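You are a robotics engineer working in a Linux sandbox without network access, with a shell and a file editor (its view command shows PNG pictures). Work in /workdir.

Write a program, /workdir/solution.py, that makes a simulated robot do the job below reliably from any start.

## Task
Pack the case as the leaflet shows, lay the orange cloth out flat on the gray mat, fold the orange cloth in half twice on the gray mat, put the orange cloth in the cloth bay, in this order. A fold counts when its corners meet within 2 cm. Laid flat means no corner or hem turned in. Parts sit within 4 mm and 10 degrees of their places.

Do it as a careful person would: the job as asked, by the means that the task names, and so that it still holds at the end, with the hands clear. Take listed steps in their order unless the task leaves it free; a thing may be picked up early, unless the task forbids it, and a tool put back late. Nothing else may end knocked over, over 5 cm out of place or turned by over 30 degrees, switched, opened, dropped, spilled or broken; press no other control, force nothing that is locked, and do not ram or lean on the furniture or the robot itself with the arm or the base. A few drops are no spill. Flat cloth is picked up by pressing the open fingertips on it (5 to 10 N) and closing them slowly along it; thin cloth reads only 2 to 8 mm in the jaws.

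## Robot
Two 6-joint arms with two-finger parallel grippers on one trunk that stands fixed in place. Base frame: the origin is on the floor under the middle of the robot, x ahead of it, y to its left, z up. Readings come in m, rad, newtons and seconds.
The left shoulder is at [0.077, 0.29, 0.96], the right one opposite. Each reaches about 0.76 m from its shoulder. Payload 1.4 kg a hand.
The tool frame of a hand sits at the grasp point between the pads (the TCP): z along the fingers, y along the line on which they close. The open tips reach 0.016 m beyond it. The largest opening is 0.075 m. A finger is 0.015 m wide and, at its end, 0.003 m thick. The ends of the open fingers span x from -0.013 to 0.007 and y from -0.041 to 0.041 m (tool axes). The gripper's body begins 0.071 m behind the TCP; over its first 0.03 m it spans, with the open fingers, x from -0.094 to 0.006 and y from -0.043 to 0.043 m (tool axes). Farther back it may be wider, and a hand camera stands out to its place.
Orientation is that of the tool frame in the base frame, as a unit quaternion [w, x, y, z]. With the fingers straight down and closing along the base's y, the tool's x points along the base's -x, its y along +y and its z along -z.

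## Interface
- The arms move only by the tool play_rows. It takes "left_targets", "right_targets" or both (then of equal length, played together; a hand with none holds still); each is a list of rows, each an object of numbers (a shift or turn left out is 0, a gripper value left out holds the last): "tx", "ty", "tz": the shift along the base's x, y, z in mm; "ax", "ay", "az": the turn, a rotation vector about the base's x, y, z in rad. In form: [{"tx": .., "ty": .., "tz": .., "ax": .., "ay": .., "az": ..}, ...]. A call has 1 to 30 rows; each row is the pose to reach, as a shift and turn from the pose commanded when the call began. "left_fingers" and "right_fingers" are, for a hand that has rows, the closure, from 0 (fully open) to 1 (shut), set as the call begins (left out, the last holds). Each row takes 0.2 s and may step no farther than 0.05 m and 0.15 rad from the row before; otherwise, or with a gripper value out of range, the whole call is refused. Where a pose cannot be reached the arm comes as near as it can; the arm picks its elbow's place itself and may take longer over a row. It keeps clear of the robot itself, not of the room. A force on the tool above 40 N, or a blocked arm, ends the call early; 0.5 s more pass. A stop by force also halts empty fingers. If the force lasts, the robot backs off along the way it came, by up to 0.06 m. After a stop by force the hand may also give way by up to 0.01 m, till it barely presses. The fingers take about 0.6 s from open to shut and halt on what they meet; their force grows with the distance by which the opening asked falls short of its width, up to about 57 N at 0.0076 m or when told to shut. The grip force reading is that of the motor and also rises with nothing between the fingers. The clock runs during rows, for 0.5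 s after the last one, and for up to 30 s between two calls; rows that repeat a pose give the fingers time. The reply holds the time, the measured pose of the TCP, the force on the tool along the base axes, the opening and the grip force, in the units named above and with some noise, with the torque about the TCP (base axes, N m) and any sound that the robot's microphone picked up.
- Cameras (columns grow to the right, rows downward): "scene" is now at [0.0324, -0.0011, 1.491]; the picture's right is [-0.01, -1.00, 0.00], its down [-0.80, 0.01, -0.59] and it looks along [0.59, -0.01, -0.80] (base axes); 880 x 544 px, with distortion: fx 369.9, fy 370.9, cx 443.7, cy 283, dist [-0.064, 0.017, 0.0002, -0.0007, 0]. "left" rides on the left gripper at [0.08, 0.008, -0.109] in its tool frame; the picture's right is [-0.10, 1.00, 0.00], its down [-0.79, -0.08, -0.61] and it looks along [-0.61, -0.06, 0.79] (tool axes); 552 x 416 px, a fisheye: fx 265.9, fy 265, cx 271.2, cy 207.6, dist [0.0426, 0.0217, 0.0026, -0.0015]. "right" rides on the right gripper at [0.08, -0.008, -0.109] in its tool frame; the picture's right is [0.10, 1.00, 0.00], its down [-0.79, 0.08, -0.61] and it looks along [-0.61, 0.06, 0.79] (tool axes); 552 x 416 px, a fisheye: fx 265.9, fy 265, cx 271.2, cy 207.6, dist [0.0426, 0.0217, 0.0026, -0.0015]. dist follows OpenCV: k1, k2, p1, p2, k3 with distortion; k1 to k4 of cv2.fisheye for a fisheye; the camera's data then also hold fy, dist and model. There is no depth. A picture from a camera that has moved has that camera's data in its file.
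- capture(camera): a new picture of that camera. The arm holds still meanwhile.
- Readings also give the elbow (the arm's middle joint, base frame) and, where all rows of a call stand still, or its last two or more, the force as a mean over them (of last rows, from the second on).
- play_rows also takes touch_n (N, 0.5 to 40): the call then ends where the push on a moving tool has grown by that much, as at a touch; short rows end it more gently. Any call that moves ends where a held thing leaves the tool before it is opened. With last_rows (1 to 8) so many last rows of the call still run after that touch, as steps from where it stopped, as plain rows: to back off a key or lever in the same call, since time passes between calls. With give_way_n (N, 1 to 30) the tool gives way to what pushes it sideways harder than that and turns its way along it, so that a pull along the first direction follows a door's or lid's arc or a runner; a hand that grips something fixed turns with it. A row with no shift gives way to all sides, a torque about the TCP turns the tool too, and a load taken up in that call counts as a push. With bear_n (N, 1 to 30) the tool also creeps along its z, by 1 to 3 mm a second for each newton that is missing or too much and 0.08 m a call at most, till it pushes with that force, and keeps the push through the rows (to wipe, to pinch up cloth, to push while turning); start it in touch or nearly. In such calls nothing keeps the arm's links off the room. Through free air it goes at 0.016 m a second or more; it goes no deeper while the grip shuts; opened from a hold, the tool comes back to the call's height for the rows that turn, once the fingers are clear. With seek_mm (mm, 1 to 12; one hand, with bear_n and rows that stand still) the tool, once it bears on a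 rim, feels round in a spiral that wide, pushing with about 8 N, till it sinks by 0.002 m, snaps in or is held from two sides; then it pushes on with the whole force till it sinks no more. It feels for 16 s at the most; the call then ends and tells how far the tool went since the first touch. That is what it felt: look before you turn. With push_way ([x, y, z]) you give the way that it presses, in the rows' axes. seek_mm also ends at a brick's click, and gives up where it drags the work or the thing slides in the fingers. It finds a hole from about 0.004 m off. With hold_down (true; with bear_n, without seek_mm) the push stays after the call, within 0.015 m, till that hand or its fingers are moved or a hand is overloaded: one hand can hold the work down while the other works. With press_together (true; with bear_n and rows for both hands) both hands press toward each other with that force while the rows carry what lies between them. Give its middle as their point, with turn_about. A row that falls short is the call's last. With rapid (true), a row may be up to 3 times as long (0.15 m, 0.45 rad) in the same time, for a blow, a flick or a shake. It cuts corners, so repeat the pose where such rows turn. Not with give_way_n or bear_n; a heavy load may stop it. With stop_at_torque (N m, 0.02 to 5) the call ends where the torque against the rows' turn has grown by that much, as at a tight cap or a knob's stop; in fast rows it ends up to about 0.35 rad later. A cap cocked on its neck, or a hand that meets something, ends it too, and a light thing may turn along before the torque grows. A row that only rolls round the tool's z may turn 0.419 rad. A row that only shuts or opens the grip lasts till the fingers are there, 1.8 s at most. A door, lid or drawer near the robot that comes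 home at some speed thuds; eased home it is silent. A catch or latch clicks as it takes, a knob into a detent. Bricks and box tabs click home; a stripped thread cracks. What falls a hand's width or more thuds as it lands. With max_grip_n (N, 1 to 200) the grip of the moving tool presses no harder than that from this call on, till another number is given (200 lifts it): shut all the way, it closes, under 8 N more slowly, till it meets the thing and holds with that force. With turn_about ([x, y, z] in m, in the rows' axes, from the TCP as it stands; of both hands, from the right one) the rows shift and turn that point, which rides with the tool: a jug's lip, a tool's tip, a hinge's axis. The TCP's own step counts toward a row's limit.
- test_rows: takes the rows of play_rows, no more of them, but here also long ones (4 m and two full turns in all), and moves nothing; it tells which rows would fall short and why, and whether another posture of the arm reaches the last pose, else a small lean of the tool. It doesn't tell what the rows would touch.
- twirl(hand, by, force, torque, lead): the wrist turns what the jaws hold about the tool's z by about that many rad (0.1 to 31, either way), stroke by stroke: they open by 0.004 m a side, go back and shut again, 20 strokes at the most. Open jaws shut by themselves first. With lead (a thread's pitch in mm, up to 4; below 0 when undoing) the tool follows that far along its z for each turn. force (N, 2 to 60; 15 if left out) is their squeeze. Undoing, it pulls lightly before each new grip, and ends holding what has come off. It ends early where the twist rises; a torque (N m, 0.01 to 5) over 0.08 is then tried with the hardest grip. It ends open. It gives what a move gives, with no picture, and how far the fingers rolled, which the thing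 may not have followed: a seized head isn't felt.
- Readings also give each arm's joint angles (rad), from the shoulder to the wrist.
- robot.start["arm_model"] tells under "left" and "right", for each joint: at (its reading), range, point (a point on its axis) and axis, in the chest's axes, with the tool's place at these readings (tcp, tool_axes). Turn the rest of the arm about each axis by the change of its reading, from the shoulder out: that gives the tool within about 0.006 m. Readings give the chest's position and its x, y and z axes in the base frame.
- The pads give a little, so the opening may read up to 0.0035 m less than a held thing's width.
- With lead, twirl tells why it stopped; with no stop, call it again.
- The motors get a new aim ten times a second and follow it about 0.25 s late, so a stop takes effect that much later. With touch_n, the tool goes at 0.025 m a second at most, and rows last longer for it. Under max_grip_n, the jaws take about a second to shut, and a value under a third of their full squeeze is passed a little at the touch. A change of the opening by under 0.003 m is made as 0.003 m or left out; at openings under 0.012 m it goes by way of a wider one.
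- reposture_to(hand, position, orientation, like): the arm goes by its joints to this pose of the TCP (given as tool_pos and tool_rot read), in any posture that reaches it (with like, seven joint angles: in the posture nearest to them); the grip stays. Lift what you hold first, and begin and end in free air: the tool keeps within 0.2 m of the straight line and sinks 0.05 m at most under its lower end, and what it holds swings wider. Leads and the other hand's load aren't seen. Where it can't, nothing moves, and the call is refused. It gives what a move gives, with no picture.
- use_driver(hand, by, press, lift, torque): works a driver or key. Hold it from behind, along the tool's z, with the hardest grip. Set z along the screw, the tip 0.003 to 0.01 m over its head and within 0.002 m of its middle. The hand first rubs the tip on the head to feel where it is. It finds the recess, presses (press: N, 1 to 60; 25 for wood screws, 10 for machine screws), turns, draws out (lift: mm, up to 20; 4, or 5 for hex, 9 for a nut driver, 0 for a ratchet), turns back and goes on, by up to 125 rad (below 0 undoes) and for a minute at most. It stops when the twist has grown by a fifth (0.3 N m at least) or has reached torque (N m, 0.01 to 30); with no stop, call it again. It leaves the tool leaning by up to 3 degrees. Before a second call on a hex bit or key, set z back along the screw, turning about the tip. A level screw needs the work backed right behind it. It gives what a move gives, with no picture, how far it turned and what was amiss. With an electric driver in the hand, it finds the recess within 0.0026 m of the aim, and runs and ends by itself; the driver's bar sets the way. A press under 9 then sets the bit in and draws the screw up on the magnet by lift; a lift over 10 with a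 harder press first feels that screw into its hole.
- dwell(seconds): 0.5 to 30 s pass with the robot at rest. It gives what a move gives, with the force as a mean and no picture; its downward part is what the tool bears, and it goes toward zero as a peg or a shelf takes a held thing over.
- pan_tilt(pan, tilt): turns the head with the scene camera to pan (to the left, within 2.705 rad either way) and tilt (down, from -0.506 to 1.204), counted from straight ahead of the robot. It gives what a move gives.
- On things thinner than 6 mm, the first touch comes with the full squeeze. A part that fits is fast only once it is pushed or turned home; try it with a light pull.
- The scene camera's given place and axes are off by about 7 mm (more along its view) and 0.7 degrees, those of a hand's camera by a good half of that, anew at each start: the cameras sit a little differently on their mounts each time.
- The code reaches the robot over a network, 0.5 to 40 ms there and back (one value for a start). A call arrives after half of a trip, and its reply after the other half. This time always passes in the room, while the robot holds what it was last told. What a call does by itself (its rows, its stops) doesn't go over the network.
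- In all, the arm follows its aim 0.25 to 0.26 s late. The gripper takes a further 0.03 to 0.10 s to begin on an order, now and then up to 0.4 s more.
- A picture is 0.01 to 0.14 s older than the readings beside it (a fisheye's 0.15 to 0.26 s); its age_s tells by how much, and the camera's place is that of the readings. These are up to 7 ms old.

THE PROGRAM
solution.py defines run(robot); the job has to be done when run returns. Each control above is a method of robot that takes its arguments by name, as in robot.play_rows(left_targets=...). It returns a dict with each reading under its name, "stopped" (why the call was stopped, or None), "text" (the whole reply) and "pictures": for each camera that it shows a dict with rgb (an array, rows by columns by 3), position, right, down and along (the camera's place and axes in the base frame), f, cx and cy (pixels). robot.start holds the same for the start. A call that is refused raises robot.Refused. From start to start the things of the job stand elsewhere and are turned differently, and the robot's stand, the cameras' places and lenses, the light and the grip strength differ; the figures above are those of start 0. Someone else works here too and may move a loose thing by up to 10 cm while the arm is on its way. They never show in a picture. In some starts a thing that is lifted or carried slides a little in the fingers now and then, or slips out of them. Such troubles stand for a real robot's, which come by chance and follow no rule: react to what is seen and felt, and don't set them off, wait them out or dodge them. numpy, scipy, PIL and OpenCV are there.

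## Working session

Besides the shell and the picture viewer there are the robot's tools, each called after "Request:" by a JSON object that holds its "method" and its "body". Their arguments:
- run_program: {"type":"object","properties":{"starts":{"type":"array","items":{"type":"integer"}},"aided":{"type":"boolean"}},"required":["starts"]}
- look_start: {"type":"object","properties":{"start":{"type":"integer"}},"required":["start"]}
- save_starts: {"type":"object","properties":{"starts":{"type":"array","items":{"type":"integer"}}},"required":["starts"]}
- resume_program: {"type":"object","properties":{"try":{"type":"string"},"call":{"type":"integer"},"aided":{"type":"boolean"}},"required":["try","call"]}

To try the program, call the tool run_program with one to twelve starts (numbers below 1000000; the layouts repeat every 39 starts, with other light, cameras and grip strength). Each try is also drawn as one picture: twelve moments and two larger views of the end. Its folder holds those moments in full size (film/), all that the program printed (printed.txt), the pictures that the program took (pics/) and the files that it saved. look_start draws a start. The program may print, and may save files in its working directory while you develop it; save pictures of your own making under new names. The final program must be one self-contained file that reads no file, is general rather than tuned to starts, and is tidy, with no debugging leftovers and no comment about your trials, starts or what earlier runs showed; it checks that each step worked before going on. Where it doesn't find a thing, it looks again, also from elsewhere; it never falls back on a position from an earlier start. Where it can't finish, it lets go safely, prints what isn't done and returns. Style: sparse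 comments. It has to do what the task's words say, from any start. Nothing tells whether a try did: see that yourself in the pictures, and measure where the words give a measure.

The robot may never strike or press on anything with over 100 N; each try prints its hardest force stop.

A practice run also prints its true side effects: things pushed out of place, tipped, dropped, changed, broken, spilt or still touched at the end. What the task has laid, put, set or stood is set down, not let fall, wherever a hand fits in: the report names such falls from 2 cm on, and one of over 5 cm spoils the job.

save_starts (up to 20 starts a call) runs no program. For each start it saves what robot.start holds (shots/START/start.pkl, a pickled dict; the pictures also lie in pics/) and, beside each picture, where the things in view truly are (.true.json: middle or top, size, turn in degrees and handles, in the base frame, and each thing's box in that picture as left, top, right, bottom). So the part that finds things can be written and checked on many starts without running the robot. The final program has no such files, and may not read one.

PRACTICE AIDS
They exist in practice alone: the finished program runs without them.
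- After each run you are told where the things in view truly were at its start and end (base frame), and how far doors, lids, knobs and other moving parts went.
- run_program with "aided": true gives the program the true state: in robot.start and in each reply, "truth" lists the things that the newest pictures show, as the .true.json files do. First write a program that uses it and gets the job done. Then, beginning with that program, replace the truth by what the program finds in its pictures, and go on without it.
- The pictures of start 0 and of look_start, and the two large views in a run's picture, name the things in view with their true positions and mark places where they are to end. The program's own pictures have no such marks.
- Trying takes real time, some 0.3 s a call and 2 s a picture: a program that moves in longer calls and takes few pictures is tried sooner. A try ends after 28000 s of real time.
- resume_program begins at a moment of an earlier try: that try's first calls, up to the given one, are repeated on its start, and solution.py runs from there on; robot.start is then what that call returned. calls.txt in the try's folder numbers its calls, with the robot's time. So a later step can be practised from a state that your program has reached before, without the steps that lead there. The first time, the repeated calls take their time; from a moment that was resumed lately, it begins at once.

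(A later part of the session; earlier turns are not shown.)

```bash
cd /workdir && cat src/e_find.py src/d_parts.py src/m_main.py; sed -n 1,268p src/b_edges.py | sed -n 1,170p
```

```text
# Colours of faces that look up, in white light: log brightness, log red/green, log blue/green; spreads of the last two.
PAINTS = {
    "amber": (5.0, 0.40, -0.72, 0.12, 0.25), "black": (4.1, 0.05, -0.08, 0.18, 0.2),
    "blue": (4.8, -0.21, 0.26, 0.1, 0.11), "brown": (4.35, 0.28, -0.30, 0.1, 0.1),
    "cream": (5.35, 0.05, -0.12, 0.08, 0.12), "green": (4.62, -0.47, -0.39, 0.22, 0.1),
    "purple": (4.8, 0.2, 0.4, 0.1, 0.16), "red": (4.68, 0.77, -0.17, 0.24, 0.1),
    "sky": (5.2, -0.15, 0.14, 0.08, 0.08), "steel": (5.2, 0.04, -0.04, 0.09, 0.09),
    "tan": (5.0, 0.17, -0.35, 0.1, 0.1), "white": (5.35, 0.02, -0.06, 0.06, 0.07),
    "table": (4.64, -0.18, -0.155, 0.06, 0.05), "board": (5.04, 0.17, -0.315, 0.04, 0.05),
    "mat": (4.72, 0.0, 0.0, 0.035, 0.035), "case": (4.45, 0.0, 0.0, 0.035, 0.035)}
GROUNDS = ("table", "board", "mat", "case")
SIDE_LIGHT, CLUTTER = vec(-0.65, 0.04, -0.1), 0.05


def density(shade, paint, aside=0.0):
    """How likely a paint looks like this; aside runs from 0 for a face that looks up to 1 for an upright one."""
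    paint, aside = np.asarray(paint, np.float32), np.asarray(aside, np.float32)
    power, volume = 0.0, 15.7
    for k, width in enumerate((0.28 + 0.14 * aside, paint[..., 3] + 0.02 * aside, paint[..., 4] + 0.03 * aside)):
        power = power + ((shade[..., k] - paint[..., k] - np.float32(SIDE_LIGHT[k]) * aside) / width) ** 2
        volume = volume * width
    return np.exp(-0.5 * power) / volume


def shades(view, site):
    """The picture in the measures of PAINTS, balanced on the fixtures; how likely it is bare ground; and the room."""
    if view.shades is None:
        log = np.log(cv2.GaussianBlur(view.rgb.astype(np.float32), (0, 0), 0.8) + 8)
        image = np.dstack([log.mean(2), log[..., 0] - log[..., 1], log[..., 2] - log[..., 1]])
        pixels = np.dstack(np.meshgrid(np.arange(1.5, view.width, 4), np.arange(1.5, view.height, 4)))
        points, rim = view.on_plane(pixels, TABLE_Z), view.on_plane(pixels, RIM_Z)
        beyond = ~site.on_table(points)
        ground = np.select([site.within("case", rim, CASE_HALF) | site.within("case", points, CASE_HALF),
                            site.within("board", points, BOARD_HALF), site.within("mat", points, MAT_HALF)], [3, 1, 2])
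        known = view.sees(pixels) & ~beyond & (apply(inverse(site.poses["case"]), points)[..., 0] < 0.18)
        cast = sample(image, pixels[known]) - np.array([PAINTS[name][:3] for name in GROUNDS])[ground[known]]
        if np.any(cast[:, 1] < 0.35):
            image -= np.median(cast[cast[:, 1] < 0.35], 0)

        def enlarged(mask):
            return cv2.resize(cv2.dilate(mask.astype(np.float32), np.ones((3, 3))), (view.width, view.height))

        bare = sum(density(image, PAINTS[name]) * (0.01 + enlarged(ground == k)) for k, name in enumerate(GROUNDS))
        view.shades = np.dstack([image, bare / 2, enlarged(beyond)])
    return view.shades


def odds(shade, paint, aside):
    """From -1 where a pixel shows ground to 1 where it shows the paint."""
    ratio = (density(shade, paint, aside) + CLUTTER) / (shade[..., 3] + CLUTTER)
    return np.clip(np.log(ratio) / 3, -1, 1 - 0.85 * shade[..., 4])


def likeness(views, site, shape, poses, every=1, above=0.0):
    """How well the views show the shape's colours at each of the poses, and how many views' worth of it is in sight."""
    poses = np.asarray(poses, np.float32).reshape(-1, 4, 4)
    turn = poses[:, :3, :3].transpose(0, 2, 1)
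    points, normals = shape.skin[::every] @ turn + poses[:, None, :3, 3], shape.normals[::every] @ turn
    paints = np.array([PAINTS[name] for name in shape.skin_paints[::every]])
    counted = (normals[..., 2] > (0.7 if isinstance(shape, Block) else -2)) & (points[..., 2] > above)
    total, sight = 0.0, 0.0
    for view in views:
        pixels = view.project(points)
        weight = np.maximum(np.sum(normals * unit(view.eye - points), -1) - 0.15, 0) * counted
        weight *= view.sees(pixels) / (weight.sum(1, keepdims=True) + 1e-6)
        score = odds(sample(shades(view, site), pixels), paints, np.minimum(1 - normals[..., 2], 1))
        total, sight = total + np.sum(weight * score, 1), sight + weight.sum(1)
    return total / (sight + 0.3), sight


class Sighting:
    """A part's pose, fitted to its edges near a guess, and a score of how well the views bear it out."""

    def __init__(self, views, site, shape, T, cov, reaches=(4, 3, 2), search=False, above=0.0):
        middle = pose(shape.height / 2 * UP)

        def edges_of(M, view):
            edges = shape.edges(M @ inverse(middle), view)
            return edges[edges[:, 2] > above]

        start = search_pose(views, edges_of, T @ middle, cov, 1200) if search else T @ middle
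        self.fit = Fit(views, edges_of, start, cov, reaches, T @ middle, 0.06)
        self.T, self.centre = self.fit.T @ inverse(middle), self.fit.T[:3, 3]
        self.colour, self.sight = (float(v[0]) for v in likeness(views, site, shape, self.T, above=above))
        self.score = min(self.colour, 0.5 + 0.2 * self.colour) + self.fit.share


def settled(site, shape, T):
    """The ways in which the part could rest near this pose, flat or tipped over an edge, each with its doubt."""
    axis = int(np.argmax(np.abs(T[2, :3])))
    upright = axis == 2 or isinstance(shape, Block)
    up = T[:3, axis] * np.sign(T[2, axis]) if upright else unit(UP - T[2, 2] * T[:3, 2])
    centre = apply(T, shape.height / 2 * UP)
    flat = pose(centre, rot(unit(np.cross(up, UP)) * np.arccos(min(up[2], 1))) @ T[:3, :3])
    hull = apply(flat, shape.hull - shape.height / 2 * UP)
    hull = hull[hull[:, 2] < hull[:, 2].min() + 0.002]
    slants = np.mgrid[-0.44:0.45:0.04, -0.44:0.45:0.04].reshape(2, -1).T
    lifts = np.max(site.floor(hull) - hull[:, 2] - slants @ (hull - centre)[:, :2].T, 1)
    ways = []
    rests = {(lifts[k], *slants[k]) for weight in 0.003 * np.vstack([np.eye(2), -np.eye(2)])
             for k in [np.argmin(lifts + slants @ weight)]} | {(site.floor(centre) - hull[:, 2].min(), 0.0, 0.0)}
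    for lift, along_x, along_y in np.unique(np.round(list(rests), 4), axis=0):
        tipped = np.hypot(along_x, along_y) > 0.01
        rest = nudged(flat, vec(0, 0, lift, along_y, -along_x, 0)) @ pose(-shape.height / 2 * UP)
        tilt = 0.05 if tipped else 0.004 if upright else 0.02
        ways.append((rest, spread((0.004, 0.004, 0.002 if tipped else 0.0005), (tilt, tilt, 0.15))))
    return ways


def sight_near(views, site, shape, T, search=True):
    """The best sighting of a part that rests near this pose."""
    for reaches in ((4, 3), (3, 2)):
        sighting = max((Sighting(views, site, shape, *way, reaches, search) for way in settled(site, shape, T)),
                       key=lambda s: s.score)
        T, search = sighting.T, False
    return sighting


def seek(views, site, shape, spots):
    """Sightings of a part at or near these spots of the table, the best first."""
    rng = np.random.default_rng(0)
    presence, sight = 0.0, 0.3
    for view in views:
        pixels = view.project(spots + 0.014 * UP)
        shade, seen = sample(shades(view, site), pixels), view.sees(pixels)
        presence = presence + seen * np.max([odds(shade, PAINTS[p], 0.4) for p in set(shape.skin_paints)], 0)
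        sight = sight + seen
    order = np.argsort(-presence / sight)
    seeds = spots[order[apart(spots[order, :2], 0.02)]]
    sightings = []
    for rest, period in shape.rests():
        def poses_of(rows):
            T = np.tile(np.eye(4), (len(rows), 1, 1))
            T[:, :3, :3] = Rotation.from_rotvec(rows[:, 2:] * UP).as_matrix()
            T[:, :2, 3] = rows[:, :2]
            T[:, 2, 3] = site.floor(T[:, :3, 3])
            return T @ rest

        rows = np.c_[seeds[:, :2], np.zeros(len(seeds))]
        for scatter, count in ((0.012, 5000 if period else 1500), (0.005, 1200), (0.002, 800)):
            rows = np.vstack([rows, rows[rng.integers(len(rows), size=count)]
                              + rng.standard_normal((count, 3)) * scatter * (1, 1, 30 * bool(period))])
            rows[:, 2] += rng.uniform(0, period, len(rows)) * (scatter > 0.01)
            rows = rows[np.argsort(-likeness(views, site, shape, poses_of(rows), 3 if scatter > 0.004 else 1)[0])]
            ends = np.c_[rows[:, :2], np.cos(rows[:, 2:]) * 0.02, np.sin(rows[:, 2:]) * 0.02]
            rows = rows[apart(ends if period > np.pi else rows[:, :2], 0.03, 20)]
        scores = likeness(views, site, shape, poses_of(rows[:5]))[0]
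        sightings += [sight_near(views, site, shape, T, False) for T in poses_of(rows[:5])[scores > 0.15]]
    sightings.sort(key=lambda sighting: -sighting.score)
    sightings += [sight_near(views, site, shape, sighting.T) for sighting in sightings[:2]]
    return sorted(sightings, key=lambda sighting: -sighting.score)


def apart(points, distance, most=40):
    """Indices of the first points that keep this distance from all that were taken before them."""
    taken, free = [], np.ones(len(points), bool)
    while free.any() and len(taken) < most:
        taken.append(int(np.argmax(free)))
        free &= np.linalg.norm(points - points[taken[-1]], axis=1) > distance
    return taken


def table_spots(site, x=(-0.2, 0.21), y=(-0.41, -0.11)):
    spots = apply(site.poses["case"], np.mgrid[x[0]:x[1]:0.004, y[0]:y[1]:0.004, :1].reshape(3, -1).T)
    spots[:, 2] = site.floor(spots)
    return spots


class Lathe:
    """A round part. Its profile runs from the foot outward, up and in: (height, radius, paint up to there) in mm."""

    spins = np.arange(24) * np.pi / 12

    def __init__(self, holds, *profile):
        self.holds = np.array(holds) / 1000
        self.profile = np.array([row[:2] for row in profile], float) / 1000
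        self.paints = [row[2] for row in profile[1:]]
        self.height, self.radius = self.profile.max(0)
        self.bore = self.profile[0, 1]
        steps = np.diff(self.profile, axis=0)
        self.slants = unit(steps[:, ::-1] * (-1, 1))
        areas = np.linalg.norm(steps, axis=1) * (self.profile[1:, 1] + self.profile[:-1, 1])
        areas *= [paint is not None for paint in self.paints]
        count = 160
        along = np.interp((np.arange(count) + 0.5) / count, np.r_[0, np.cumsum(areas)] / areas.sum(),
                          np.arange(len(profile)))
        band = along.astype(int)
        angle = np.arange(count) * 2.39996
        self.skin = self._around(self.profile[band] + steps[band] * (along % 1)[:, None], angle)
        self.normals = self._around(self.slants[band], angle)
        self.skin_paints = [self.paints[k] for k in band]
        rings = [row for a, b in zip(self.profile[1:-2], self.profile[2:-1])
                 for row in np.linspace(a, b, int(norm(b - a) / 0.006) + 2)]
        self.hull = np.vstack([self._around(row, np.arange(48) * np.pi / 24) for row in rings])

    @staticmethod
    def _around(height_radius, angle):
        z, r = np.moveaxis(np.asarray(height_radius), -1, 0)
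        return np.stack(np.broadcast_arrays(r * np.cos(angle), r * np.sin(angle), z), -1)

    def _inside(self, points):
        outer = self.profile[1:-1]
        r = np.hypot(points[..., 0], points[..., 1])
        limit = np.interp(points[..., 2], outer[:, 0] + 1e-7 * np.arange(len(outer)), outer[:, 1], 0, 0)
        return (r < limit - 0.0004) & (r > self.bore + 0.0004)

    def edges(self, T, view):
        """Its outline and the borders of its paints, as the view sees them at this pose."""
        eye = apply(inverse(T), view.eye)
        bearing, away = np.arctan2(eye[1], eye[0]), np.hypot(eye[0], eye[1]) + 1e-9
        edges = []
        for k, (a, b, (up, out)) in enumerate(zip(self.profile, self.profile[1:], self.slants)):
            cosine = (a[1] - up * (eye[2] - a[0]) / out) / away if out > 0.5 else 2.0
            for angle in bearing + np.arccos(cosine) * vec(-1, 1) if abs(cosine) < 0.98 else ():
                edges.append(line_edge(self._around(a, angle), self._around(b, angle), self._around((0, 1), angle),
                                       ANY, int(norm(b - a) / 0.003 + 0.5)))
            if k:
                ring = ring_edge(a[0] * UP, a[1], ANY, int(a[1] / 0.0005))
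                angle = np.arctan2(ring[:, 7], ring[:, 6])
                below, above = (np.sum(self._around(self.slants[j], angle) * unit(eye - ring[:, :3]), 1)
                                for j in (k - 1, k))
                border = self.paints[k - 1] != self.paints[k] and None not in self.paints[k - 1:k + 1]
                edges.append(ring[(below * above < 0) | (border & (np.minimum(below, above) > 0.2))])
        edges = np.vstack(edges)
        sight = edges[:, None, :3] + unit(eye - edges[:, None, :3]) * np.geomspace(0.002, 0.07, 12)[:, None]
        return placed(edges[~self._inside(sight).any(1)], T)

    def rests(self):
        """The poses in which it can rest at the origin, and the period of each about the vertical."""
        if self.bore:
            return [(np.eye(4), 0.0)]
        return [(np.eye(4), 0.0), (pose((-self.height / 2, 0, self.radius), rot([0, np.pi / 2, 0])), 2 * np.pi)]


class Block:
    """The splicing block. Its faces are mirrors: only the one that looks up has a colour of its own."""

    half, height, radius, bore, groove = vec(0.034, 0.011, 0.015), 0.030, 0.011, 0.0, 0.003
    spins, holds = (0.0, np.pi), (0.026, 0.028)

    def __init__(self):
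        middle = self.half[2] * UP
        lattice = np.mgrid[-1:1:35j, -1:1:7j, -1:1:7j].reshape(3, -1).T
        self.hull = lattice[(np.abs(lattice) > 0.99).sum(1) > 1] * self.half + middle
        faces = [(axis, side) for axis in (1, 2) for side in (-1, 1)]
        grid = np.array(list(itertools.product(np.linspace(-0.92, 0.92, 10), (-0.8, -0.5, 0.5, 0.8))))
        self.skin = np.vstack([np.insert(grid, axis, side, 1) for axis, side in faces]) * self.half + middle
        self.normals = np.repeat([side * np.eye(3)[axis] for axis, side in faces], len(grid), 0)
        self.skin_paints = ["steel"] * len(self.skin)

    def edges(self, T, view):
        axis = 1 + int(abs(T[2, 2]) > abs(T[2, 1]))
        up, across = np.eye(3)[axis] * np.sign(T[2, axis]), np.eye(3)[3 - axis]
        middle, along = self.half[2] * UP + up * self.half, vec(1, 0, 0)
        edges = []
        for side in (-1, 1):
            for out, way, count in ((across, along, 20), (along, across, 8)):
                centre = middle + side * out * self.half
                edges.append(line_edge(centre - 0.9 * way * self.half, centre + 0.9 * way * self.half, side * out,
                                       ANY, count))
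            if unit(apply(inverse(T), view.eye) - self.height * UP)[2] > 0.25:
                end = vec(0.9 * self.half[0], side * self.groove, self.height)
                edges.append(line_edge(end * (-1, 1, 1), end, (0, side, 0), BRIGHTER, 14))
        return placed(np.vstack(edges), T)

    def rests(self):
        return [(np.eye(4), np.pi), (pose((0, self.half[2], self.half[1]), rot([np.pi / 2, 0, 0])), np.pi)]

    def grooved(self, views, T):
        """How much darker than its flanks the groove shows at this pose; None if that face is in no view."""
        points = apply(T, np.stack(np.meshgrid(np.linspace(-0.028, 0.028, 15), (-0.007, 0.0, 0.007), self.height),
                                   -1)[:, :, 0])
        depths = []
        for view in views:
            pixels = view.project(points)
            if unit(view.eye - points[1, 7]) @ T[:3, 2] > 0.2:
                light = np.log(sample(view.tones(0.8), pixels)[..., 0])[:, view.sees(pixels).all(0)]
                depths += list(np.minimum(light[0], light[2]) - light[1])
        return float(np.median(depths)) if len(depths) > 6 else None


def roll(radius, paint):
    return Lathe((11.5, 13), (0, 11, None), (0, radius, paint), (16, radius, paint), (16, 13, paint), (16, 11, "tan"))


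SHAPES = {
    "splicing roll": roll(20, "white"), "red leader roll": roll(24, "red"), "green leader roll": roll(24, "green"),
    "splicing block": Block(),
    "oil bottle": Lathe((32, 35), (0, 0, None), (0, 12, None), (18, 12, "amber"), (40, 12, "cream"),
                        (44, 12, "amber"), (51, 7, "amber"), (61, 6.8, "black"), (74, 2, "black"), (74, 0, "black")),
    "head brush": Lathe((31, 33), (0, 0, None), (0, 10.3, None), (38, 10.3, "brown"), (42, 8, "brown"),
                        (53, 7, None), (70, 9.5, "tan"), (70, 0, "tan")),
    "swab tube": Lathe((40, 50), (0, 0, None), (0, 14.6, None), (23, 14.6, "purple"), (50, 14.6, "cream"),
                       (78, 14.8, "purple"), (78, 0, "purple")),
    "cleaner bottle": Lathe((36, 42), (0, 0, None), (0, 17, None), (18, 17, "white"), (48, 17, "sky"), (53, 17, "white"),
                            (61, 9.5, "white"), (76, 9.5, "blue"), (76, 0, "blue")),
}


def run(robot):
    rig, packer, job = Rig(robot), None, None
    try:
        views = rig.calibrate()
        packer = Packer(rig)
        packer.do(views)
        checkpoint('packed', rig)  # DEV
        T0[0] = _now[0]  # DEV
        rig.park([rig.right], OPEN)
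        job = ClothJob(rig, [part.body()[::3] for part in packer.parts])
        job.do()
        print("The case is packed and the cloth lies folded in its bay.")
    except (Setback, Unfinished, robot.Refused) as reason:
        log(traceback.format_exc())  # DEV
        loose = [row[0] for step in LEAFLET for row in step] if packer is None else [
            part.name for part in packer.parts if not part.packed]
        print("Stopped: %s. Not done: %sthe cloth." % (reason, "".join("the %s, " % name for name in loose)))
        with contextlib.suppress(Setback, Unfinished, robot.Refused):
            if job:
                job.hands.clear()
            elif packer:
                packer.give_up()


# An edge is a row of: point, tangent, outward way, change of tones going outward (zero: any), facing.
# It shows where the eye is on its outward side (facing 1), on its inward side (-1) or always (0).
BRIGHTER, DARKER, LESS_RED, GREENER, ANY = (1, 0, 0), (-1, 0, 0), (0, -3, 0), (0, 0, 6), (0, 0, 0)
TONE_WEIGHTS = np.array([1, 3, 3], np.float32)


def line_edge(a, b, outward, change, count, facing=0):
    a, b = np.asarray(a, float), np.asarray(b, float)
    along = (np.arange(count)[:, None] + 0.5) / count
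    return np.c_[a + (b - a) * along, np.tile(np.r_[unit(b - a), outward, change, facing], (count, 1))]


def ring_edge(centre, radius, change, count, facing=0):
    angle = np.arange(count) * 2 * np.pi / count
    out = np.c_[np.cos(angle), np.sin(angle), 0 * angle]
    return np.c_[centre + radius * out, np.cross(UP, out), out, np.tile(np.r_[change, facing], (count, 1))]


def box_edges(centre, half, z, change, step, facing=0):
    (x, y), (a, b) = centre, half
    sides = []
    for s in (-1, 1):
        sides.append(line_edge((x + s * a, y - 0.9 * b, z), (x + s * a, y + 0.9 * b, z), (s, 0, 0), change,
                               int(1.8 * b / step), facing))
        sides.append(line_edge((x - 0.9 * a, y + s * b, z), (x + 0.9 * a, y + s * b, z), (0, s, 0), change,
                               int(1.8 * a / step), facing))
    return np.vstack(sides)


def placed(edges, T):
    R = T[:3, :3].T
    return np.c_[apply(T, edges[:, :3]), edges[:, 3:6] @ R, edges[:, 6:9] @ R, edges[:, 9:]]


def shown(view, edges):
    """The edges that the view should show, their pixels and their outward normals in the picture."""
    pixels = view.project(edges[:, :3])
    keep = view.sees(pixels, 5) & (edges[:, 12] * np.sum((view.eye - edges[:, :3]) * edges[:, 6:9], 1) >= 0)
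    edges, pixels = edges[keep], pixels[keep]
    tangent = unit(view.project(edges[:, :3] + 1e-4 * edges[:, 3:6]) - pixels)
    normal = np.c_[-tangent[:, 1], tangent[:, 0]]
    way = np.sum(normal * (view.project(edges[:, :3] + 1e-4 * edges[:, 6:9]) - pixels), 1)
    return edges, pixels, normal * np.where(way < 0, -1, 1)[:, None]


def pixel_rates(view, points, pivot):
    """How the points' pixels move with a nudge of their body about the pivot: (n, 2, 6)."""
    pixels = view.project(points)
    shift = np.stack([view.project(points + 1e-5 * axis) - pixels for axis in np.eye(3)], -1) / 1e-5
    return np.concatenate([shift, np.cross((points - pivot)[:, None], shift)], -1)


def contrast(slope, change):
    """Strength of the edges, given the tones' slopes going outward."""
    return np.where(change.any(-1), np.sum(slope * change, -1), np.linalg.norm(slope * TONE_WEIGHTS, axis=-1))


def snap(view, edges, pixels, normal, reach):
    """The pixel where each edge truly is within reach, and how sure that is."""
    steps = np.arange(-reach - 1, reach + 1.01, 0.5)
    tangent = np.c_[normal[:, 1], -normal[:, 0]]
    probes = (pixels[:, None, None] + steps[:, None, None] * normal[:, None, None]
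              + vec(-1, 0, 1)[:, None] * tangent[:, None, None])
    profile = sample(view.tones(0.8), probes).mean(2)
    profile[..., 0] /= profile[..., 0].mean(1, keepdims=True)
    strength = contrast(profile[:, 2:] - profile[:, :-2], edges[:, None, 9:12])
    steps = steps[1:-1]
    best = np.argmax((strength * np.exp(-0.5 * (steps / reach) ** 2))[:, 1:-1], 1) + 1
    before, peak, after = (strength[np.arange(len(best)), best + k] for k in (-1, 0, 1))
    found = (peak >= before) & (peak >= after) & (peak > 0.03)
    offset = np.where(found, steps[best] + 0.25 * (before - after) / np.minimum(before - 2 * peak + after, -1e-9), 0)
    return pixels + offset[:, None] * normal, found * np.minimum(peak / 0.1, 1.0)


def traced(view, edges):
    """The edges that the view shows clearly, each moved to just where it shows."""
    edges, pixels, normal = shown(view, edges)
    found, sure = snap(view, edges, pixels, normal, 2)
    points = view.eye + view.rays(found) * np.linalg.norm(edges[:, :3] - view.eye, axis=1, keepdims=True)
    return np.c_[points, edges[:, 3:]][sure > 0.5]


def slopes(image):
    image = np.dstack([np.log(image[..., 0]), image[..., 1:]])
    return cv2.Sobel(image, -1, 1, 0) / 8, cv2.Sobel(image, -1, 0, 1) / 8


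def search_pose(views, edges_of, T, cov, draws=2500):
    """A rough pose of a body: random trials from cov, narrowed down round by round."""
    rng = np.random.default_rng(0)
    start, spread, prior = T, cov, np.linalg.inv(cov)
    for blur in (3.0, 2.0, 1.5):
        steps = rng.standard_normal((draws, 6)) @ np.linalg.cholesky(spread).T
        steps[0] = 0
        away = steps + gap(start, T)
        score = -0.3 * np.sum(away @ prior * away, 1)
        for view in views:
            edges, pixels, normal = shown(view, edges_of(T, view))
            pick = np.linspace(0, len(edges) - 1, min(len(edges), 130)).astype(int)
            edges, pixels, normal = edges[pick], pixels[pick], normal[pick]
            if len(edges):
                moved = pixels + np.tensordot(steps, pixel_rates(view, edges[:, :3], T[:3, 3]), (1, 2))
                across, down = slopes(view.tones(blur))
                slope = sample(across, moved) * normal[:, :1] + sample(down, moved) * normal[:, 1:]
                score += (np.tanh(contrast(slope, edges[:, 9:12]) * blur / 0.1) * view.sees(moved, 0)).sum(1)
        best = steps[np.argsort(-score)[:25]]
        T = nudged(T, best[0])
        spread = 0.5 * np.cov(best.T) + 0.02 * spread
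        draws = max(draws // 2, 500)
    return T


class Fit:
    """The pose of a body, fitted to its edges in some views, near a prior pose with covariance cov."""

    def __init__(self, views, edges_of, T, cov, reaches=(5, 3, 2), prior=None, trust=1.0):
        prior, stiffness = T if prior is None else prior, np.linalg.inv(cov)
        self.information, self.matched, self.expected = np.zeros((6, 6)), 0.0, 0
        for reach in reaches:
            pairs = []
            for view in views:
                edges, pixels, normal = shown(view, edges_of(T, view))
                if len(edges):
                    pairs.append((view, apply(inverse(T), edges[:, :3]), normal,
                                  *snap(view, edges, pixels, normal, reach)))
            for _ in range(3 if pairs else 0):
                rows, misses, weights = [], [], []
                for view, own, normal, found, sure in pairs:
                    points = apply(T, own)
                    rows.append(np.einsum("nk,nkj->nj", normal, pixel_rates(view, points, T[:3, 3])))
                    misses.append(np.sum((found - view.project(points)) * normal, 1))
                    weights.append(sure)
                J, miss, sure = np.vstack(rows), np.concatenate(misses), np.concatenate(weights)
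                weight = trust * sure / (1 + (miss / (0.4 * reach)) ** 2) ** 2 / (0.25 * reach) ** 2
                self.information = J.T @ (J * weight[:, None])
                T = nudged(T, np.linalg.solve(self.information + stiffness,
                                              J.T @ (weight * miss) + stiffness @ gap(T, prior)))
                self.matched, self.expected = float(np.sum(sure * (np.abs(miss) < 0.8))), len(miss)
        self.T, self.share = T, self.matched / max(self.expected, 1)
        self.cov = np.linalg.inv(self.information + stiffness)


def spread(shift, turn):
    """Covariance of a pose from its spreads in place and in turn, each one number or three."""
    return np.diag(np.r_[np.ones(3) * shift, np.ones(3) * turn] ** 2)


def from_above(view, image, z, xs, ys):
    """The image redrawn on a level plane, and which of those points the view sees."""
    X, Y = np.meshgrid(xs, ys, indexing="ij")
    pixels = view.project(np.stack([X, Y, np.full_like(X, z)], -1))
    return sample(image, pixels), view.sees(pixels)


def find_flat(view, edges):
    """The place and turn on the table at which a flat body's edges fit best."""
    step, pad = 0.004, 75
    xs, ys = np.arange(-0.15, 1.05, step), np.arange(-0.95, 0.95, step)
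    image, seen = from_above(view, view.tones(1.5), np.median(edges[:, 2]), xs, ys)
    along_y, along_x = (s * seen[..., None] for s in slopes(cv2.GaussianBlur(image, (0, 0), 0.8)))
    best = (-np.inf, None)
    for yaw in np.arange(-0.6, 0.61, 0.04):
        score, maps = 0.0, {}
        for edge in placed(edges[::3], pose(np.zeros(3), rot_z(yaw))):
            angle = round(np.arctan2(edge[7], edge[6]) / 0.4) * 0.4
            key = (angle, *edge[9:12])
            if key not in maps:
                slope = along_x * np.float32(np.cos(angle)) + along_y * np.float32(np.sin(angle))
```

```bash
cd /workdir && ls runs/055_start73 | head -20; cat /tmp/acc.py; cat rel.py | head -50; cat devtail.py | head -120
```

```text
calls.txt
film
film.png
pics
printed.txt
solution.py
import glob,re,sys
r1=[];r2=[]
for f in sorted(glob.glob('runs/04[5-9]_start*/log.txt')+glob.glob('runs/05*_start*/log.txt')):
    L=open(f).read().split('\n'); state=0
    for i,l in enumerate(L):
        if 'checkpoint flat' in l: state=1
        elif 'checkpoint f1' in l: state=2
        elif 'checkpoint f2' in l or 'SETBACK' in l: state=0
        elif '] area' in l and state:
            m=L[i-1].split('MEET')[1].strip() if 'MEET' in L[i-1] else '-'
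            sides=re.search(r'\[([\d ]+)\]\s*$',l)
            mx=float(m.strip('[]').split()[-1]) if m!='-' else 99
            (r1 if state==1 else r2).append((mx,f[5:-8],l.split()[3],sides and sides[1],'BAD' if 'BADF' in L[i+1] else '', m if state==1 else ''))
            state=0
for rs in (r1,r2):
    for r in sorted(rs): print(*r)
    print()
# corners relative to the bottom one (LB), in stack order LT RT RB, from fold 2 on
import sys,re,glob,ast,numpy as np
for run in sys.argv[1:]:
  for d in sorted(glob.glob('runs/%s*'%run)):
    rows=[];order=None;out=''
    for l in open(d+'/log.txt'):
        m=re.match(r'\[(\d+) \d+s\] (.*?) ?TRUE open (\S+) top \S+ corners (.*)',l)
        if m:
            c=np.array(ast.literal_eval(m[4])); note=m[2].strip(); last=c
            if order is not None and np.linalg.norm(c[:,None]-c,axis=2).max()<200 and note!='trailed':
                r=c[order]-c[order[0]]; out+=' | %s %s [%d]'%(note[:3] or '-',' '.join('%d,%d,%d'%tuple(p) for p in r[1:]),np.linalg.norm(c[:,None]-c,axis=2).max())
        elif 'checkpoint flat' in l:
            k=np.argsort(last[:,0]); near=k[:2][np.argsort(last[k[:2],1])]; far=k[2:][np.argsort(last[k[2:],1])]; order=[far[1],near[1],near[0],far[0]]
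        elif 'BADFOLD' in l: order=None; out+=' BAD'
        elif order is not None and '  shut' in l and 'f1' in seen: w=l.split(); out+=' {%.1f@%d}'%(float(w[-2])*1000,float(w[-1]))
        elif order is not None and ' area' in l and l.strip().endswith(']') and out: out+=' L'+l.strip().split('[')[-1][:-1].replace('  ',' ')
        if 'checkpoint' in l: seen=l.split()[3]
    if out: print(d[5:],out)

# ---- dev only ----
import pickle, time as _time, traceback, os
_LOG=open('log.txt','w')
_now=[0.0,0]
def log(*a):
    _LOG.write('[%d %.0fs] '%(_now[1],_now[0])+' '.join(np.array2string(x,precision=4,suppress_small=True,max_line_width=250) if isinstance(x,np.ndarray) else ('%.4f'%x if isinstance(x,float) else str(x)) for x in a)+'\n'); _LOG.flush()
KEEP=False
class Tap:
    def __init__(s,robot):
        s.r=robot; s.start=robot.start; s.Refused=robot.Refused; s.rec=[]; s.truth=robot.start.get('truth'); s.hook=None
    def __getattr__(s,n):
        f=getattr(s.r,n)
        def g(**k):
            _now[1]+=1
            r=f(**k); _now[0]=r.get('time',_now[0])
            if r.get('truth'): s.truth=r['truth']
            if r.get('stopped'): log('  STOP',r['stopped'][:250])
            for l in r.get('text','').split('\n'):
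                if 'as far as the arm' in l and n!='test_rows': log('  SHORT',l[:200])
            s.rec.append((n,k,r if KEEP else {a:b for a,b in r.items() if a!='pictures'})); return r
        return g
def checkpoint(name,rig,**extra):
    rb=rig.robot; rig.robot=None
    try: pickle.dump((_now[1],dict(site=rig.site.__dict__,fix=rig.scene_fix,arms={n:{k:v for k,v in a.__dict__.items() if k!='chain'} for n,a in rig.arms.items()},start=rb.start0 if 'start0' in rb.__dict__ else rb.start,extra=extra)),open('cp_%s.pkl'%name,'wb'))
    finally: rig.robot=rb
    log('checkpoint',name,'call',_now[1])
def restore(robot,path):
    n,d=pickle.load(open(path,'rb')); now=robot.start; robot.start=d['start']; robot.start0=d['start']; rig=Rig(robot); _now[1]=n
    rig.site=Site.__new__(Site); rig.site.__dict__.update(d['site']); rig.scene_fix=d['fix']
    for k,a in rig.arms.items():
        a.__dict__.update(d['arms'][k])
        if 'aimed' not in d['arms'][k]: a.rest_at(a.command)
    return rig,d['extra']
_V={}; _look=Rig.look; _scene=Rig.scene
def _keep(rig,v):
    d=pack_views([v])[0]; d['rgb']=cv2.imencode('.jpg',d['rgb'],[1,95])[1].tobytes(); d['blind']=np.packbits(d['blind']); _V[_now[1]]=d; _V['site']=rig.site.__dict__; return v
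Rig.look=lambda self,*a,**k:_keep(self,_look(self,*a,**k))
Rig.scene=lambda self,*a,**k:_keep(self,_scene(self,*a,**k))
MAIN=run
def run(robot):
    robot=Tap(robot); t=_time.time()
    try: experiment(robot)
    except DevStop: log("DEVSTOP")
    except Exception:
        log(traceback.format_exc()); print(traceback.format_exc()[-600:])
    finally:
        log('wall',_time.time()-t); pickle.dump((robot.start,robot.rec),open('rec.pkl','wb')); pickle.dump(_V,open('views.pkl','wb'))
def pack_views(views): return [{k:v for k,v in w.__dict__.items() if k not in ('_tones','shades')} for w in views]
def unpack_views(ds):
    out=[]
    for d in ds:
        v=View.__new__(View); v.__dict__.update(d); v._tones={}; v.shades=None; out.append(v)
        if isinstance(v.rgb,bytes): v.rgb=cv2.imdecode(np.frombuffer(v.rgb,np.uint8),1); v.blind=np.unpackbits(v.blind)[:v.height*v.width].reshape(v.height,v.width)>0
    return out
START=int(os.path.basename(os.getcwd()).split('start')[-1]) if 'start' in os.path.basename(os.getcwd()) else -1
def quick(robot):
    """calibration from the 008 runs, without the tour"""
    if not os.path.exists('/workdir/runs/008_start%d/cp_cal.pkl'%START):
        rig=Rig(robot); rig.calibrate(); T0[0]=_now[0]; return rig
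    n,d=pickle.load(open('/workdir/runs/008_start%d/cp_cal.pkl'%START,'rb')); rig=Rig(robot)
    rig.site=Site.__new__(Site); rig.site.__dict__.update(d['site']); rig.scene_fix=d['fix']
    for k,a in rig.arms.items():
        for key in ('errors','cov','mount'): setattr(a,key,d['arms'][k][key])
    rig.go({arm: shifted(arm.T, (0, 0, max(0.0, 0.97 - arm.at[2]))) for arm in rig.arms.values()}, OPEN)
    rig.park(rig.arms.values()); rig.face(apply(rig.site.poses['mat'],(0,-0.06,TABLE_Z)))
    return rig
def true_cloth(rig,note=''):
    T=rig.robot.truth; m=[t for t in rig.robot.start.get('truth',T) if t['name']=='gray mat'][0]['top']
    c=[t for t in T if t['name']=='orange cloth']
    if not c: log(note,'cloth not in truth'); return None,None
    c=c[0]; own=np.array(c['own_corners'])-(m[0],m[1],0)
    log(note,'TRUE open',c['lies_open'],'top',c['top_z'],'corners',(own-(0,0,TABLE_Z)).round(3).__mul__(1000).astype(int).tolist())
    D=np.sort(np.linalg.norm(own[:,None]-own,axis=2)[np.triu_indices(4,1)])
    if D[1]<0.06: log(note,'MEET',(D[D<0.1]*1000).round(1))
    M=rig.site.poses['mat']
    return apply(M,own),apply(M,np.array(c['centre'])-(m[0],m[1],0))
PICS=0
HOOK=None
def peek(H,note,arms=()):
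    if PICS and (PICS is True or PICS==1 or note in PICS):
        H.rig.scene(); true_cloth(H.rig,note)
        for a in arms: H.rig.robot.capture(camera=a.name)

class DevStop(Exception): pass
def DEVSTOP(): raise DevStop()
T0=[0.0]; LIMIT=420
def packed_bodies(rig):
    P=Packer(rig); return [p.body(P.goal(p))[::3] for p in P.parts]

def thaw(robot,n):
    """go on from a resumed moment that has no checkpoint"""
    _,d=pickle.load(open('/workdir/runs/008_start%d/cp_cal.pkl'%START,'rb')); robot.start=d['start']; robot.start0=d['start']; rig=Rig(robot); _now[1]=n
    rig.site=Site.__new__(Site); rig.site.__dict__.update(d['site']); rig.scene_fix=d['fix']
    r=robot.dwell(seconds=0.5); T0[0]=_now[0]
    for k,a in rig.arms.items():
        for key in ('errors','cov','mount'): setattr(a,key,d['arms'][k][key])
        a.take(r); a.rest_at(a.read)
    return rig
INSPECT=False
def inspect(H,quad):
    if not INSPECT: return
    rig=H.rig; arm=rig.left; c=quad[3].point
    for yaw,lean,off in ((0,0,(0.02,-0.02)),(-1.2,0,(0.02,-0.03)),(-0.7,-0.3,(0.01,-0.02))):
        T=nib_poses(c+(*off,0.035),vec(yaw,lean,0))[0]
        if arm.ease(T)<0: log('inspect out of reach',yaw); continue
        rig.go({arm:shifted(T,0.05*UP)},OPEN); rig.move(arm,[T],rest=1); rig.look(arm); log('INSPECT',_now[1],yaw); rig.move(arm,[shifted(T,0.05*UP)])
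    H.stand_by([arm])
FORCE_REDO=[]
```

```bash
cd /workdir && cat src/h_pinch.py; sed -n 1,32p src/k_spread.py; cat /tmp/x.py; cat mk.sh; nproc
```

```text
NIB, JAWS = vec(0.0, 0.0, 0.014), 0.03
STIFFNESS = vec(75, 75, 75, 15, 15, 15)
# The hand as balls (tool x, y, z, radius), and the arm's as shares of its links (link, share, radius).
HAND_BALLS = np.array([(x, y, -0.085, 0.026) for x in (-0.076, -0.044, -0.012) for y in (-0.032, 0.0, 0.032)]
                      + [(-0.044, 0, -0.135, 0.04), (-0.03, 0, -0.045, 0.038), (-0.008, 0, -0.008, 0.022),
                         (0.045, 0, -0.118, 0.01), (0.086, 0, -0.116, 0.016)])
ARM_BALLS = ((0, 0.3, 0.055), (0, 0.65, 0.055), (1, 0.0, 0.055), (1, 0.35, 0.045), (1, 0.7, 0.045), (2, 0.0, 0.05),
             (2, 1.0, 0.053))
RADII = np.r_[HAND_BALLS[:, 3], [ball[2] for ball in ARM_BALLS]].astype(np.float32)
LEANS, ROLLS = (-0.3, -0.15, 0.0, 0.15, 0.3, 0.45, 0.6, 0.72), (-0.5, -0.25, 0.0, 0.25, 0.5)


def combined(*values):
    return np.array(list(itertools.product(*values)))


def heading_of(way):
    return float(np.arctan2(way[1], way[0]))


def towards(angle):
    return vec(np.cos(angle), np.sin(angle), 0.0)


def nib_poses(point, angles):
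    """For rows of yaw, lean and roll: the tool's poses that have the lowest edge of the shut fingertips at the point."""
    R = Rotation.from_euler("ZYX", np.reshape(angles, (-1, 3)) * (1, -1, -1)).as_matrix() @ DOWN
    T = np.tile(np.eye(4), (len(R), 1, 1))
    T[:, :3, :3] = R
    T[:, :3, 3] = point - R @ NIB - (R[:, 2] @ (FINGER_FACE[:2] - NIB).T).min(1)[:, None] * UP
    return T


def lowering(yaw, way):
    """The sign of the roll that lowers the finger on this side."""
    return np.sign(towards(yaw + np.pi / 2) @ way)


def balls_of(arm, T):
    """The middles of the balls that stand for the arm, for each of the tool's poses."""
    joints = arm.chain.postures(T)[2]
    links = [joints[:, k] * (1 - share) + joints[:, k + 1] * share for k, share, _ in ARM_BALLS]
    hand = HAND_BALLS[:, :3] @ T[:, :3, :3].transpose(0, 2, 1) + T[:, None, :3, 3]
    return np.concatenate([hand, np.stack(links, 1)], 1).astype(np.float32)


def arms_apart(first, second):
    """The least gap between two arms, for each pose of the one with each of the other."""
    a, b = first.reshape(-1, 3) - first[0, 0], second.reshape(-1, 3) - first[0, 0]
    distance = np.sqrt(np.maximum(dot(a, a)[:, None] + dot(b, b) - 2 * a @ b.T, 0))
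    return (distance.reshape(len(first), len(RADII), len(second), -1) - RADII[:, None, None] - RADII).min((1, 3))


class Stances:
    """How a hand can come to have its tips at a point and slide on: rows of yaw, lean and roll, each with a cost."""

    def __init__(self, arm, point, angles, cost, slide=None, coming=()):
        self.arm, self.point, self.coming = arm, point, coming
        self.slides = [np.zeros(3)] + ([] if slide is None else [slide])
        margin = np.min([self._margins(nib_poses(point + slide, angles)) for slide in self.slides], 0)
        cost = cost + 0.4 * (np.maximum(0.3 - margin, 0) / 0.25) ** 2
        keep = np.flatnonzero(margin > 0.07)
        keep = keep[np.argsort(cost[keep])][:120]
        self.angles, self.T, self.cost = angles[keep], nib_poses(point, angles)[keep], cost[keep]

    def _margins(self, T):
        q, bend, _ = self.arm.chain.postures(T)
        q, limits = q - self.arm.errors[:6], self.arm.chain.limits
        return np.minimum(np.minimum(q - limits[:, 0], limits[:, 1] - q).min(1), bend - 0.34)

    def sound(self, k, room, opening, rise):
        near, poses = room.around(self.point, 0.3), [shifted(self.T[k], slide) for slide in self.slides]
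        passed = (nudged(T, gap(T, poses[0]) * share) for T in self.coming for share in (0.33, 0.67))
        return (all(room.clearance(T, opening, near)[0] > 0.009 and room.over_case(T, opening) and self.arm.ease(T) > 0
                    for T in poses) and all(room.clearance(T, 0.0, near)[0] > 0.006 for T in passed)
                and (not rise or self.arm.ease(shifted(poses[-1], rise * UP)) > -0.03))


def best_stances(choices, room, opening, rise=0.0):
    """The cheapest stance of each hand that keeps it clear of the room and the other arm, and the cost of them."""
    if not all(len(choice.cost) for choice in choices):
        return None, np.inf
    total = choices[0].cost[:, None] + (choices[1].cost if len(choices) > 1 else 0.0)
    if len(choices) > 1:
        apart = arms_apart(*(balls_of(choice.arm, choice.T) for choice in choices))
        total = np.where(apart > 0.02, total + (np.maximum(0.045 - apart, 0) / 0.02) ** 2, np.inf)
    while np.isfinite(total.min()):
        picks = np.unravel_index(np.argmin(total), total.shape)
        unsound = [n for n, choice in enumerate(choices) if not choice.sound(picks[n], room, opening, rise)]
        if not unsound:
            return [choice.angles[k] for choice, k in zip(choices, picks)], float(total.min())
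        for n in unsound:
            np.moveaxis(total, n, 0)[picks[n]] = np.inf
    return None, np.inf


class Handling:
    """How one or two hands pinch the cloth at the first of their points and carry it through the others.

    closings are the headings along which the fingers should close, turns how far the cloth has turned at each point;
    held gives the stances of hands that hold it already, slides how far they go on from the last point, and dips, for
    each point, toward which side and how far they should roll."""

    def __init__(self, room, routes, closings=None, turns=None, held=None, slides=None, opening=JAWS, slack=0.45,
                 rolls=ROLLS, dips=None):
        self.arms, self.opening, self.slides, self.cost = list(routes), opening, slides or {}, np.inf
        self.routes = {arm: np.array(route) for arm, route in routes.items()}
        self.count, self.helpers = len(self.routes[self.arms[0]]), []
        self.rolls, self.dips = np.array(rolls), np.zeros((self.count, 3)) if dips is None else dips
        self.turns = turns or {arm: np.zeros(self.count) for arm in self.arms}
        starts = [([held[arm] for arm in self.arms], 0.0)] if held else self._starts(room, closings, slack)
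        for first, cost in starts:
            angles, cost = self._follow(room, first, cost)
            if cost < self.cost:
                self.cost, self.angles = cost, {arm: np.array(angles)[:, n] for n, arm in enumerate(self.arms)}

    @property
    def feasible(self):
        return bool(np.isfinite(self.cost))

    def _starts(self, room, closings, slack):
        grid = combined(np.linspace(-slack, slack, 7), LEANS, (0.0,))
        cost = (grid[:, 0] / slack) ** 2 + (grid[:, 1] / 0.9) ** 2
        slides = self.slides if self.count == 1 else {}
        choices = [[Stances(arm, self.routes[arm][0], grid + (wrap(closings[arm] + turn), 0, 0), cost, slides.get(arm))
                    for turn in (-np.pi / 2, np.pi / 2)] for arm in self.arms]
        return sorted((best_stances(both, room, self.opening, 0.03) for both in itertools.product(*choices)),
                      key=lambda start: start[1])

    def _follow(self, room, first, total):
        angles = [first]
        for k in range(1, self.count):
            if total >= self.cost:
                return None, np.inf
            choices, last = [], k == self.count - 1
            for n, arm in enumerate(self.arms):
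                yaw, before = first[n][0] + self.turns[arm][k], angles[-1][n]
                wanted = vec(yaw, 0, towards(yaw + np.pi / 2) @ self.dips[k])
                steps = np.r_[-0.8, -0.4, -0.2, 0, 0.2, 0.4, 0.8, wanted[0] - before[0] + vec(-0.3, -0.15, 0, 0.15, 0.3)]
                options = combined(before[0] + steps[np.abs(steps) < 1.1], LEANS, wanted[2] + self.rolls)
                change = options - before - (self.turns[arm][k] - self.turns[arm][k - 1], 0, 0)
                cost = ((options - wanted) / ((0.25, 0.8, 0.1) if last else (0.8, 1.0, 0.7))) ** 2 + (change / 0.9) ** 2
                slide, coming = self.slides.get(arm) if last else None, nib_poses(self.routes[arm][k - 1], before)
                choices.append(Stances(arm, self.routes[arm][k], options, cost.sum(1), slide, coming))
            picks, cost = best_stances(choices, room, self.opening if last else 0.0, 0.03 * last)
            angles.append(picks)
            total += cost * (1 if last else 1 / self.count)
        return angles, total

    def assist(self, room, arm, point):
        """Adds the other hand, to bear on a point while this one takes hold, if there is room for it."""
        grid = combined(np.linspace(-0.9, 0.9, 7), LEANS, arm.side * vec(0.45, 0.6))
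        cost = np.sum((grid - arm.side * vec(0.6, 0, 0.6)) ** 2, 1)
        choices = [Stances(own, self.routes[own][0], self.angles[own][:1], np.zeros(1)) for own in self.arms]
        picks = best_stances([*choices, Stances(arm, point, grid, cost)], room, self.opening, 0.03)[0]
        if picks:
            self.arms, self.helpers = [*self.arms, arm], [arm]
            self.routes[arm], self.angles[arm] = point[None], picks[-1][None]

    def only(self, arm):
        own = copy.copy(self)
        own.arms = [arm]
        return own

    def shift(self, shifts):
        for arm, shift in shifts.items():
            self.routes[arm] = self.routes[arm] + shift

    def pose(self, arm, k, shift=0.0):
        return nib_poses(self.routes[arm][k] + shift, self.angles[arm][k])[0]

    def poses(self, keys, shift=0.0):
        return {arm: [self.pose(arm, k, shift) for k in keys] for arm in self.arms}

    def above(self, room, k, height, back=0.0):
        """Poses over one of the points, drawn back toward the shoulders, turned as little as may be from those there."""
        grid = combined((-0.3, 0, 0.3), LEANS, ROLLS)
        choices = []
        for arm in self.arms:
            options = grid + (self.angles[arm][k][0], 0, 0)
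            way = (self.routes[arm][k] - arm.base) * (1, 1, 0)
            point = self.routes[arm][k] + height * UP - unit(way) * np.clip(norm(way) - 0.27, 0, back)
            choices.append(Stances(arm, point, options, np.sum((options - self.angles[arm][k]) ** 2, 1) / 0.2))
        picks = best_stances(choices, room, self.opening)[0] or [self.angles[arm][k] for arm in self.arms]
        return {choice.arm: nib_poses(choice.point, row)[0] for choice, row in zip(choices, picks)}


def pressing(arm, T, force):
    """Joint angles to command so that the tool at this pose pushes with that force."""
    q = arm.joints_for(T, arm.aimed)[0]
    return q + force @ arm.chain.forward(q)[1][:3] / STIFFNESS


SPAN = SIDE - 2 * FROM_SIDE - 0.01
SQUARE = SIDE / 2 * np.array([(-1, -1, 0), (1, -1, 0), (1, 1, 0), (-1, 1, 0)])


class Spreader:
    """Lays the cloth out flat on the mat."""

    def __init__(self, hands):
        self.hands, self.rig, self.room = hands, hands.rig, hands.room
        x, y = hands.mat[0], np.clip(0.065, hands.mat[1] - 0.045, hands.mat[1] + 0.05)
        near = max(0.26, x - 0.145)
        self.courses = {1: (vec(min(x + 0.19, near + 0.3), y, TABLE_Z), vec(near, y, TABLE_Z)),
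                        -1: (vec(max(0.2, x - 0.21), y, TABLE_Z), vec(min(x + 0.125, 0.51), y, TABLE_Z))}
        nearest = np.clip(x - 0.15, 0.235, 0.28) + SIDE / 2
        self.bounds = (vec(nearest, max(y - 0.015, hands.mat[1] - 0.045), TABLE_Z),
                       vec(nearest + 0.008, min(y + 0.015, hands.mat[1] + 0.055), TABLE_Z))
        self.chance = np.random.default_rng(0)
        self.tucks, self.areas = 0, []
        self.begin()

    def begin(self, shunned=(), doubt=0.0, drawn=((), None)):
        """Notes that the cloth lies anew: at which points not to take it next, and which corner was drawn into reach."""
        self.shunned, self.doubt, self.drawn, self.brushed, self.pulls = shunned, doubt, drawn, [], []

    def dragging(self, grip, goal, partner):
        """One hand presses on a corner and slides it over the table, till its hem points to another place."""
        shares = np.linspace(0, 1, 4)
        turns = shares * wrap(heading_of(partner - goal) - heading_of(grip.along))
        route = np.linspace(grip.point + 0.005 * (grip.along - grip.into), goal, 4)
        return min((Handling(self.room, {arm: route}, {arm: heading_of(route[1] - arm.base) - turns[-1] / 2 + np.pi / 2},
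PICS=('shut','stroked')
LIMIT=600
def experiment(robot):
    rig=quick(robot); ClothJob(rig,packed_bodies(rig)).do(); log('DONE')
#!/bin/bash
cat /workdir/src/[a-y]_*.py /workdir/devtail.py $1 > /workdir/solution.py; python3 -m py_compile /workdir/solution.py; date
2
```

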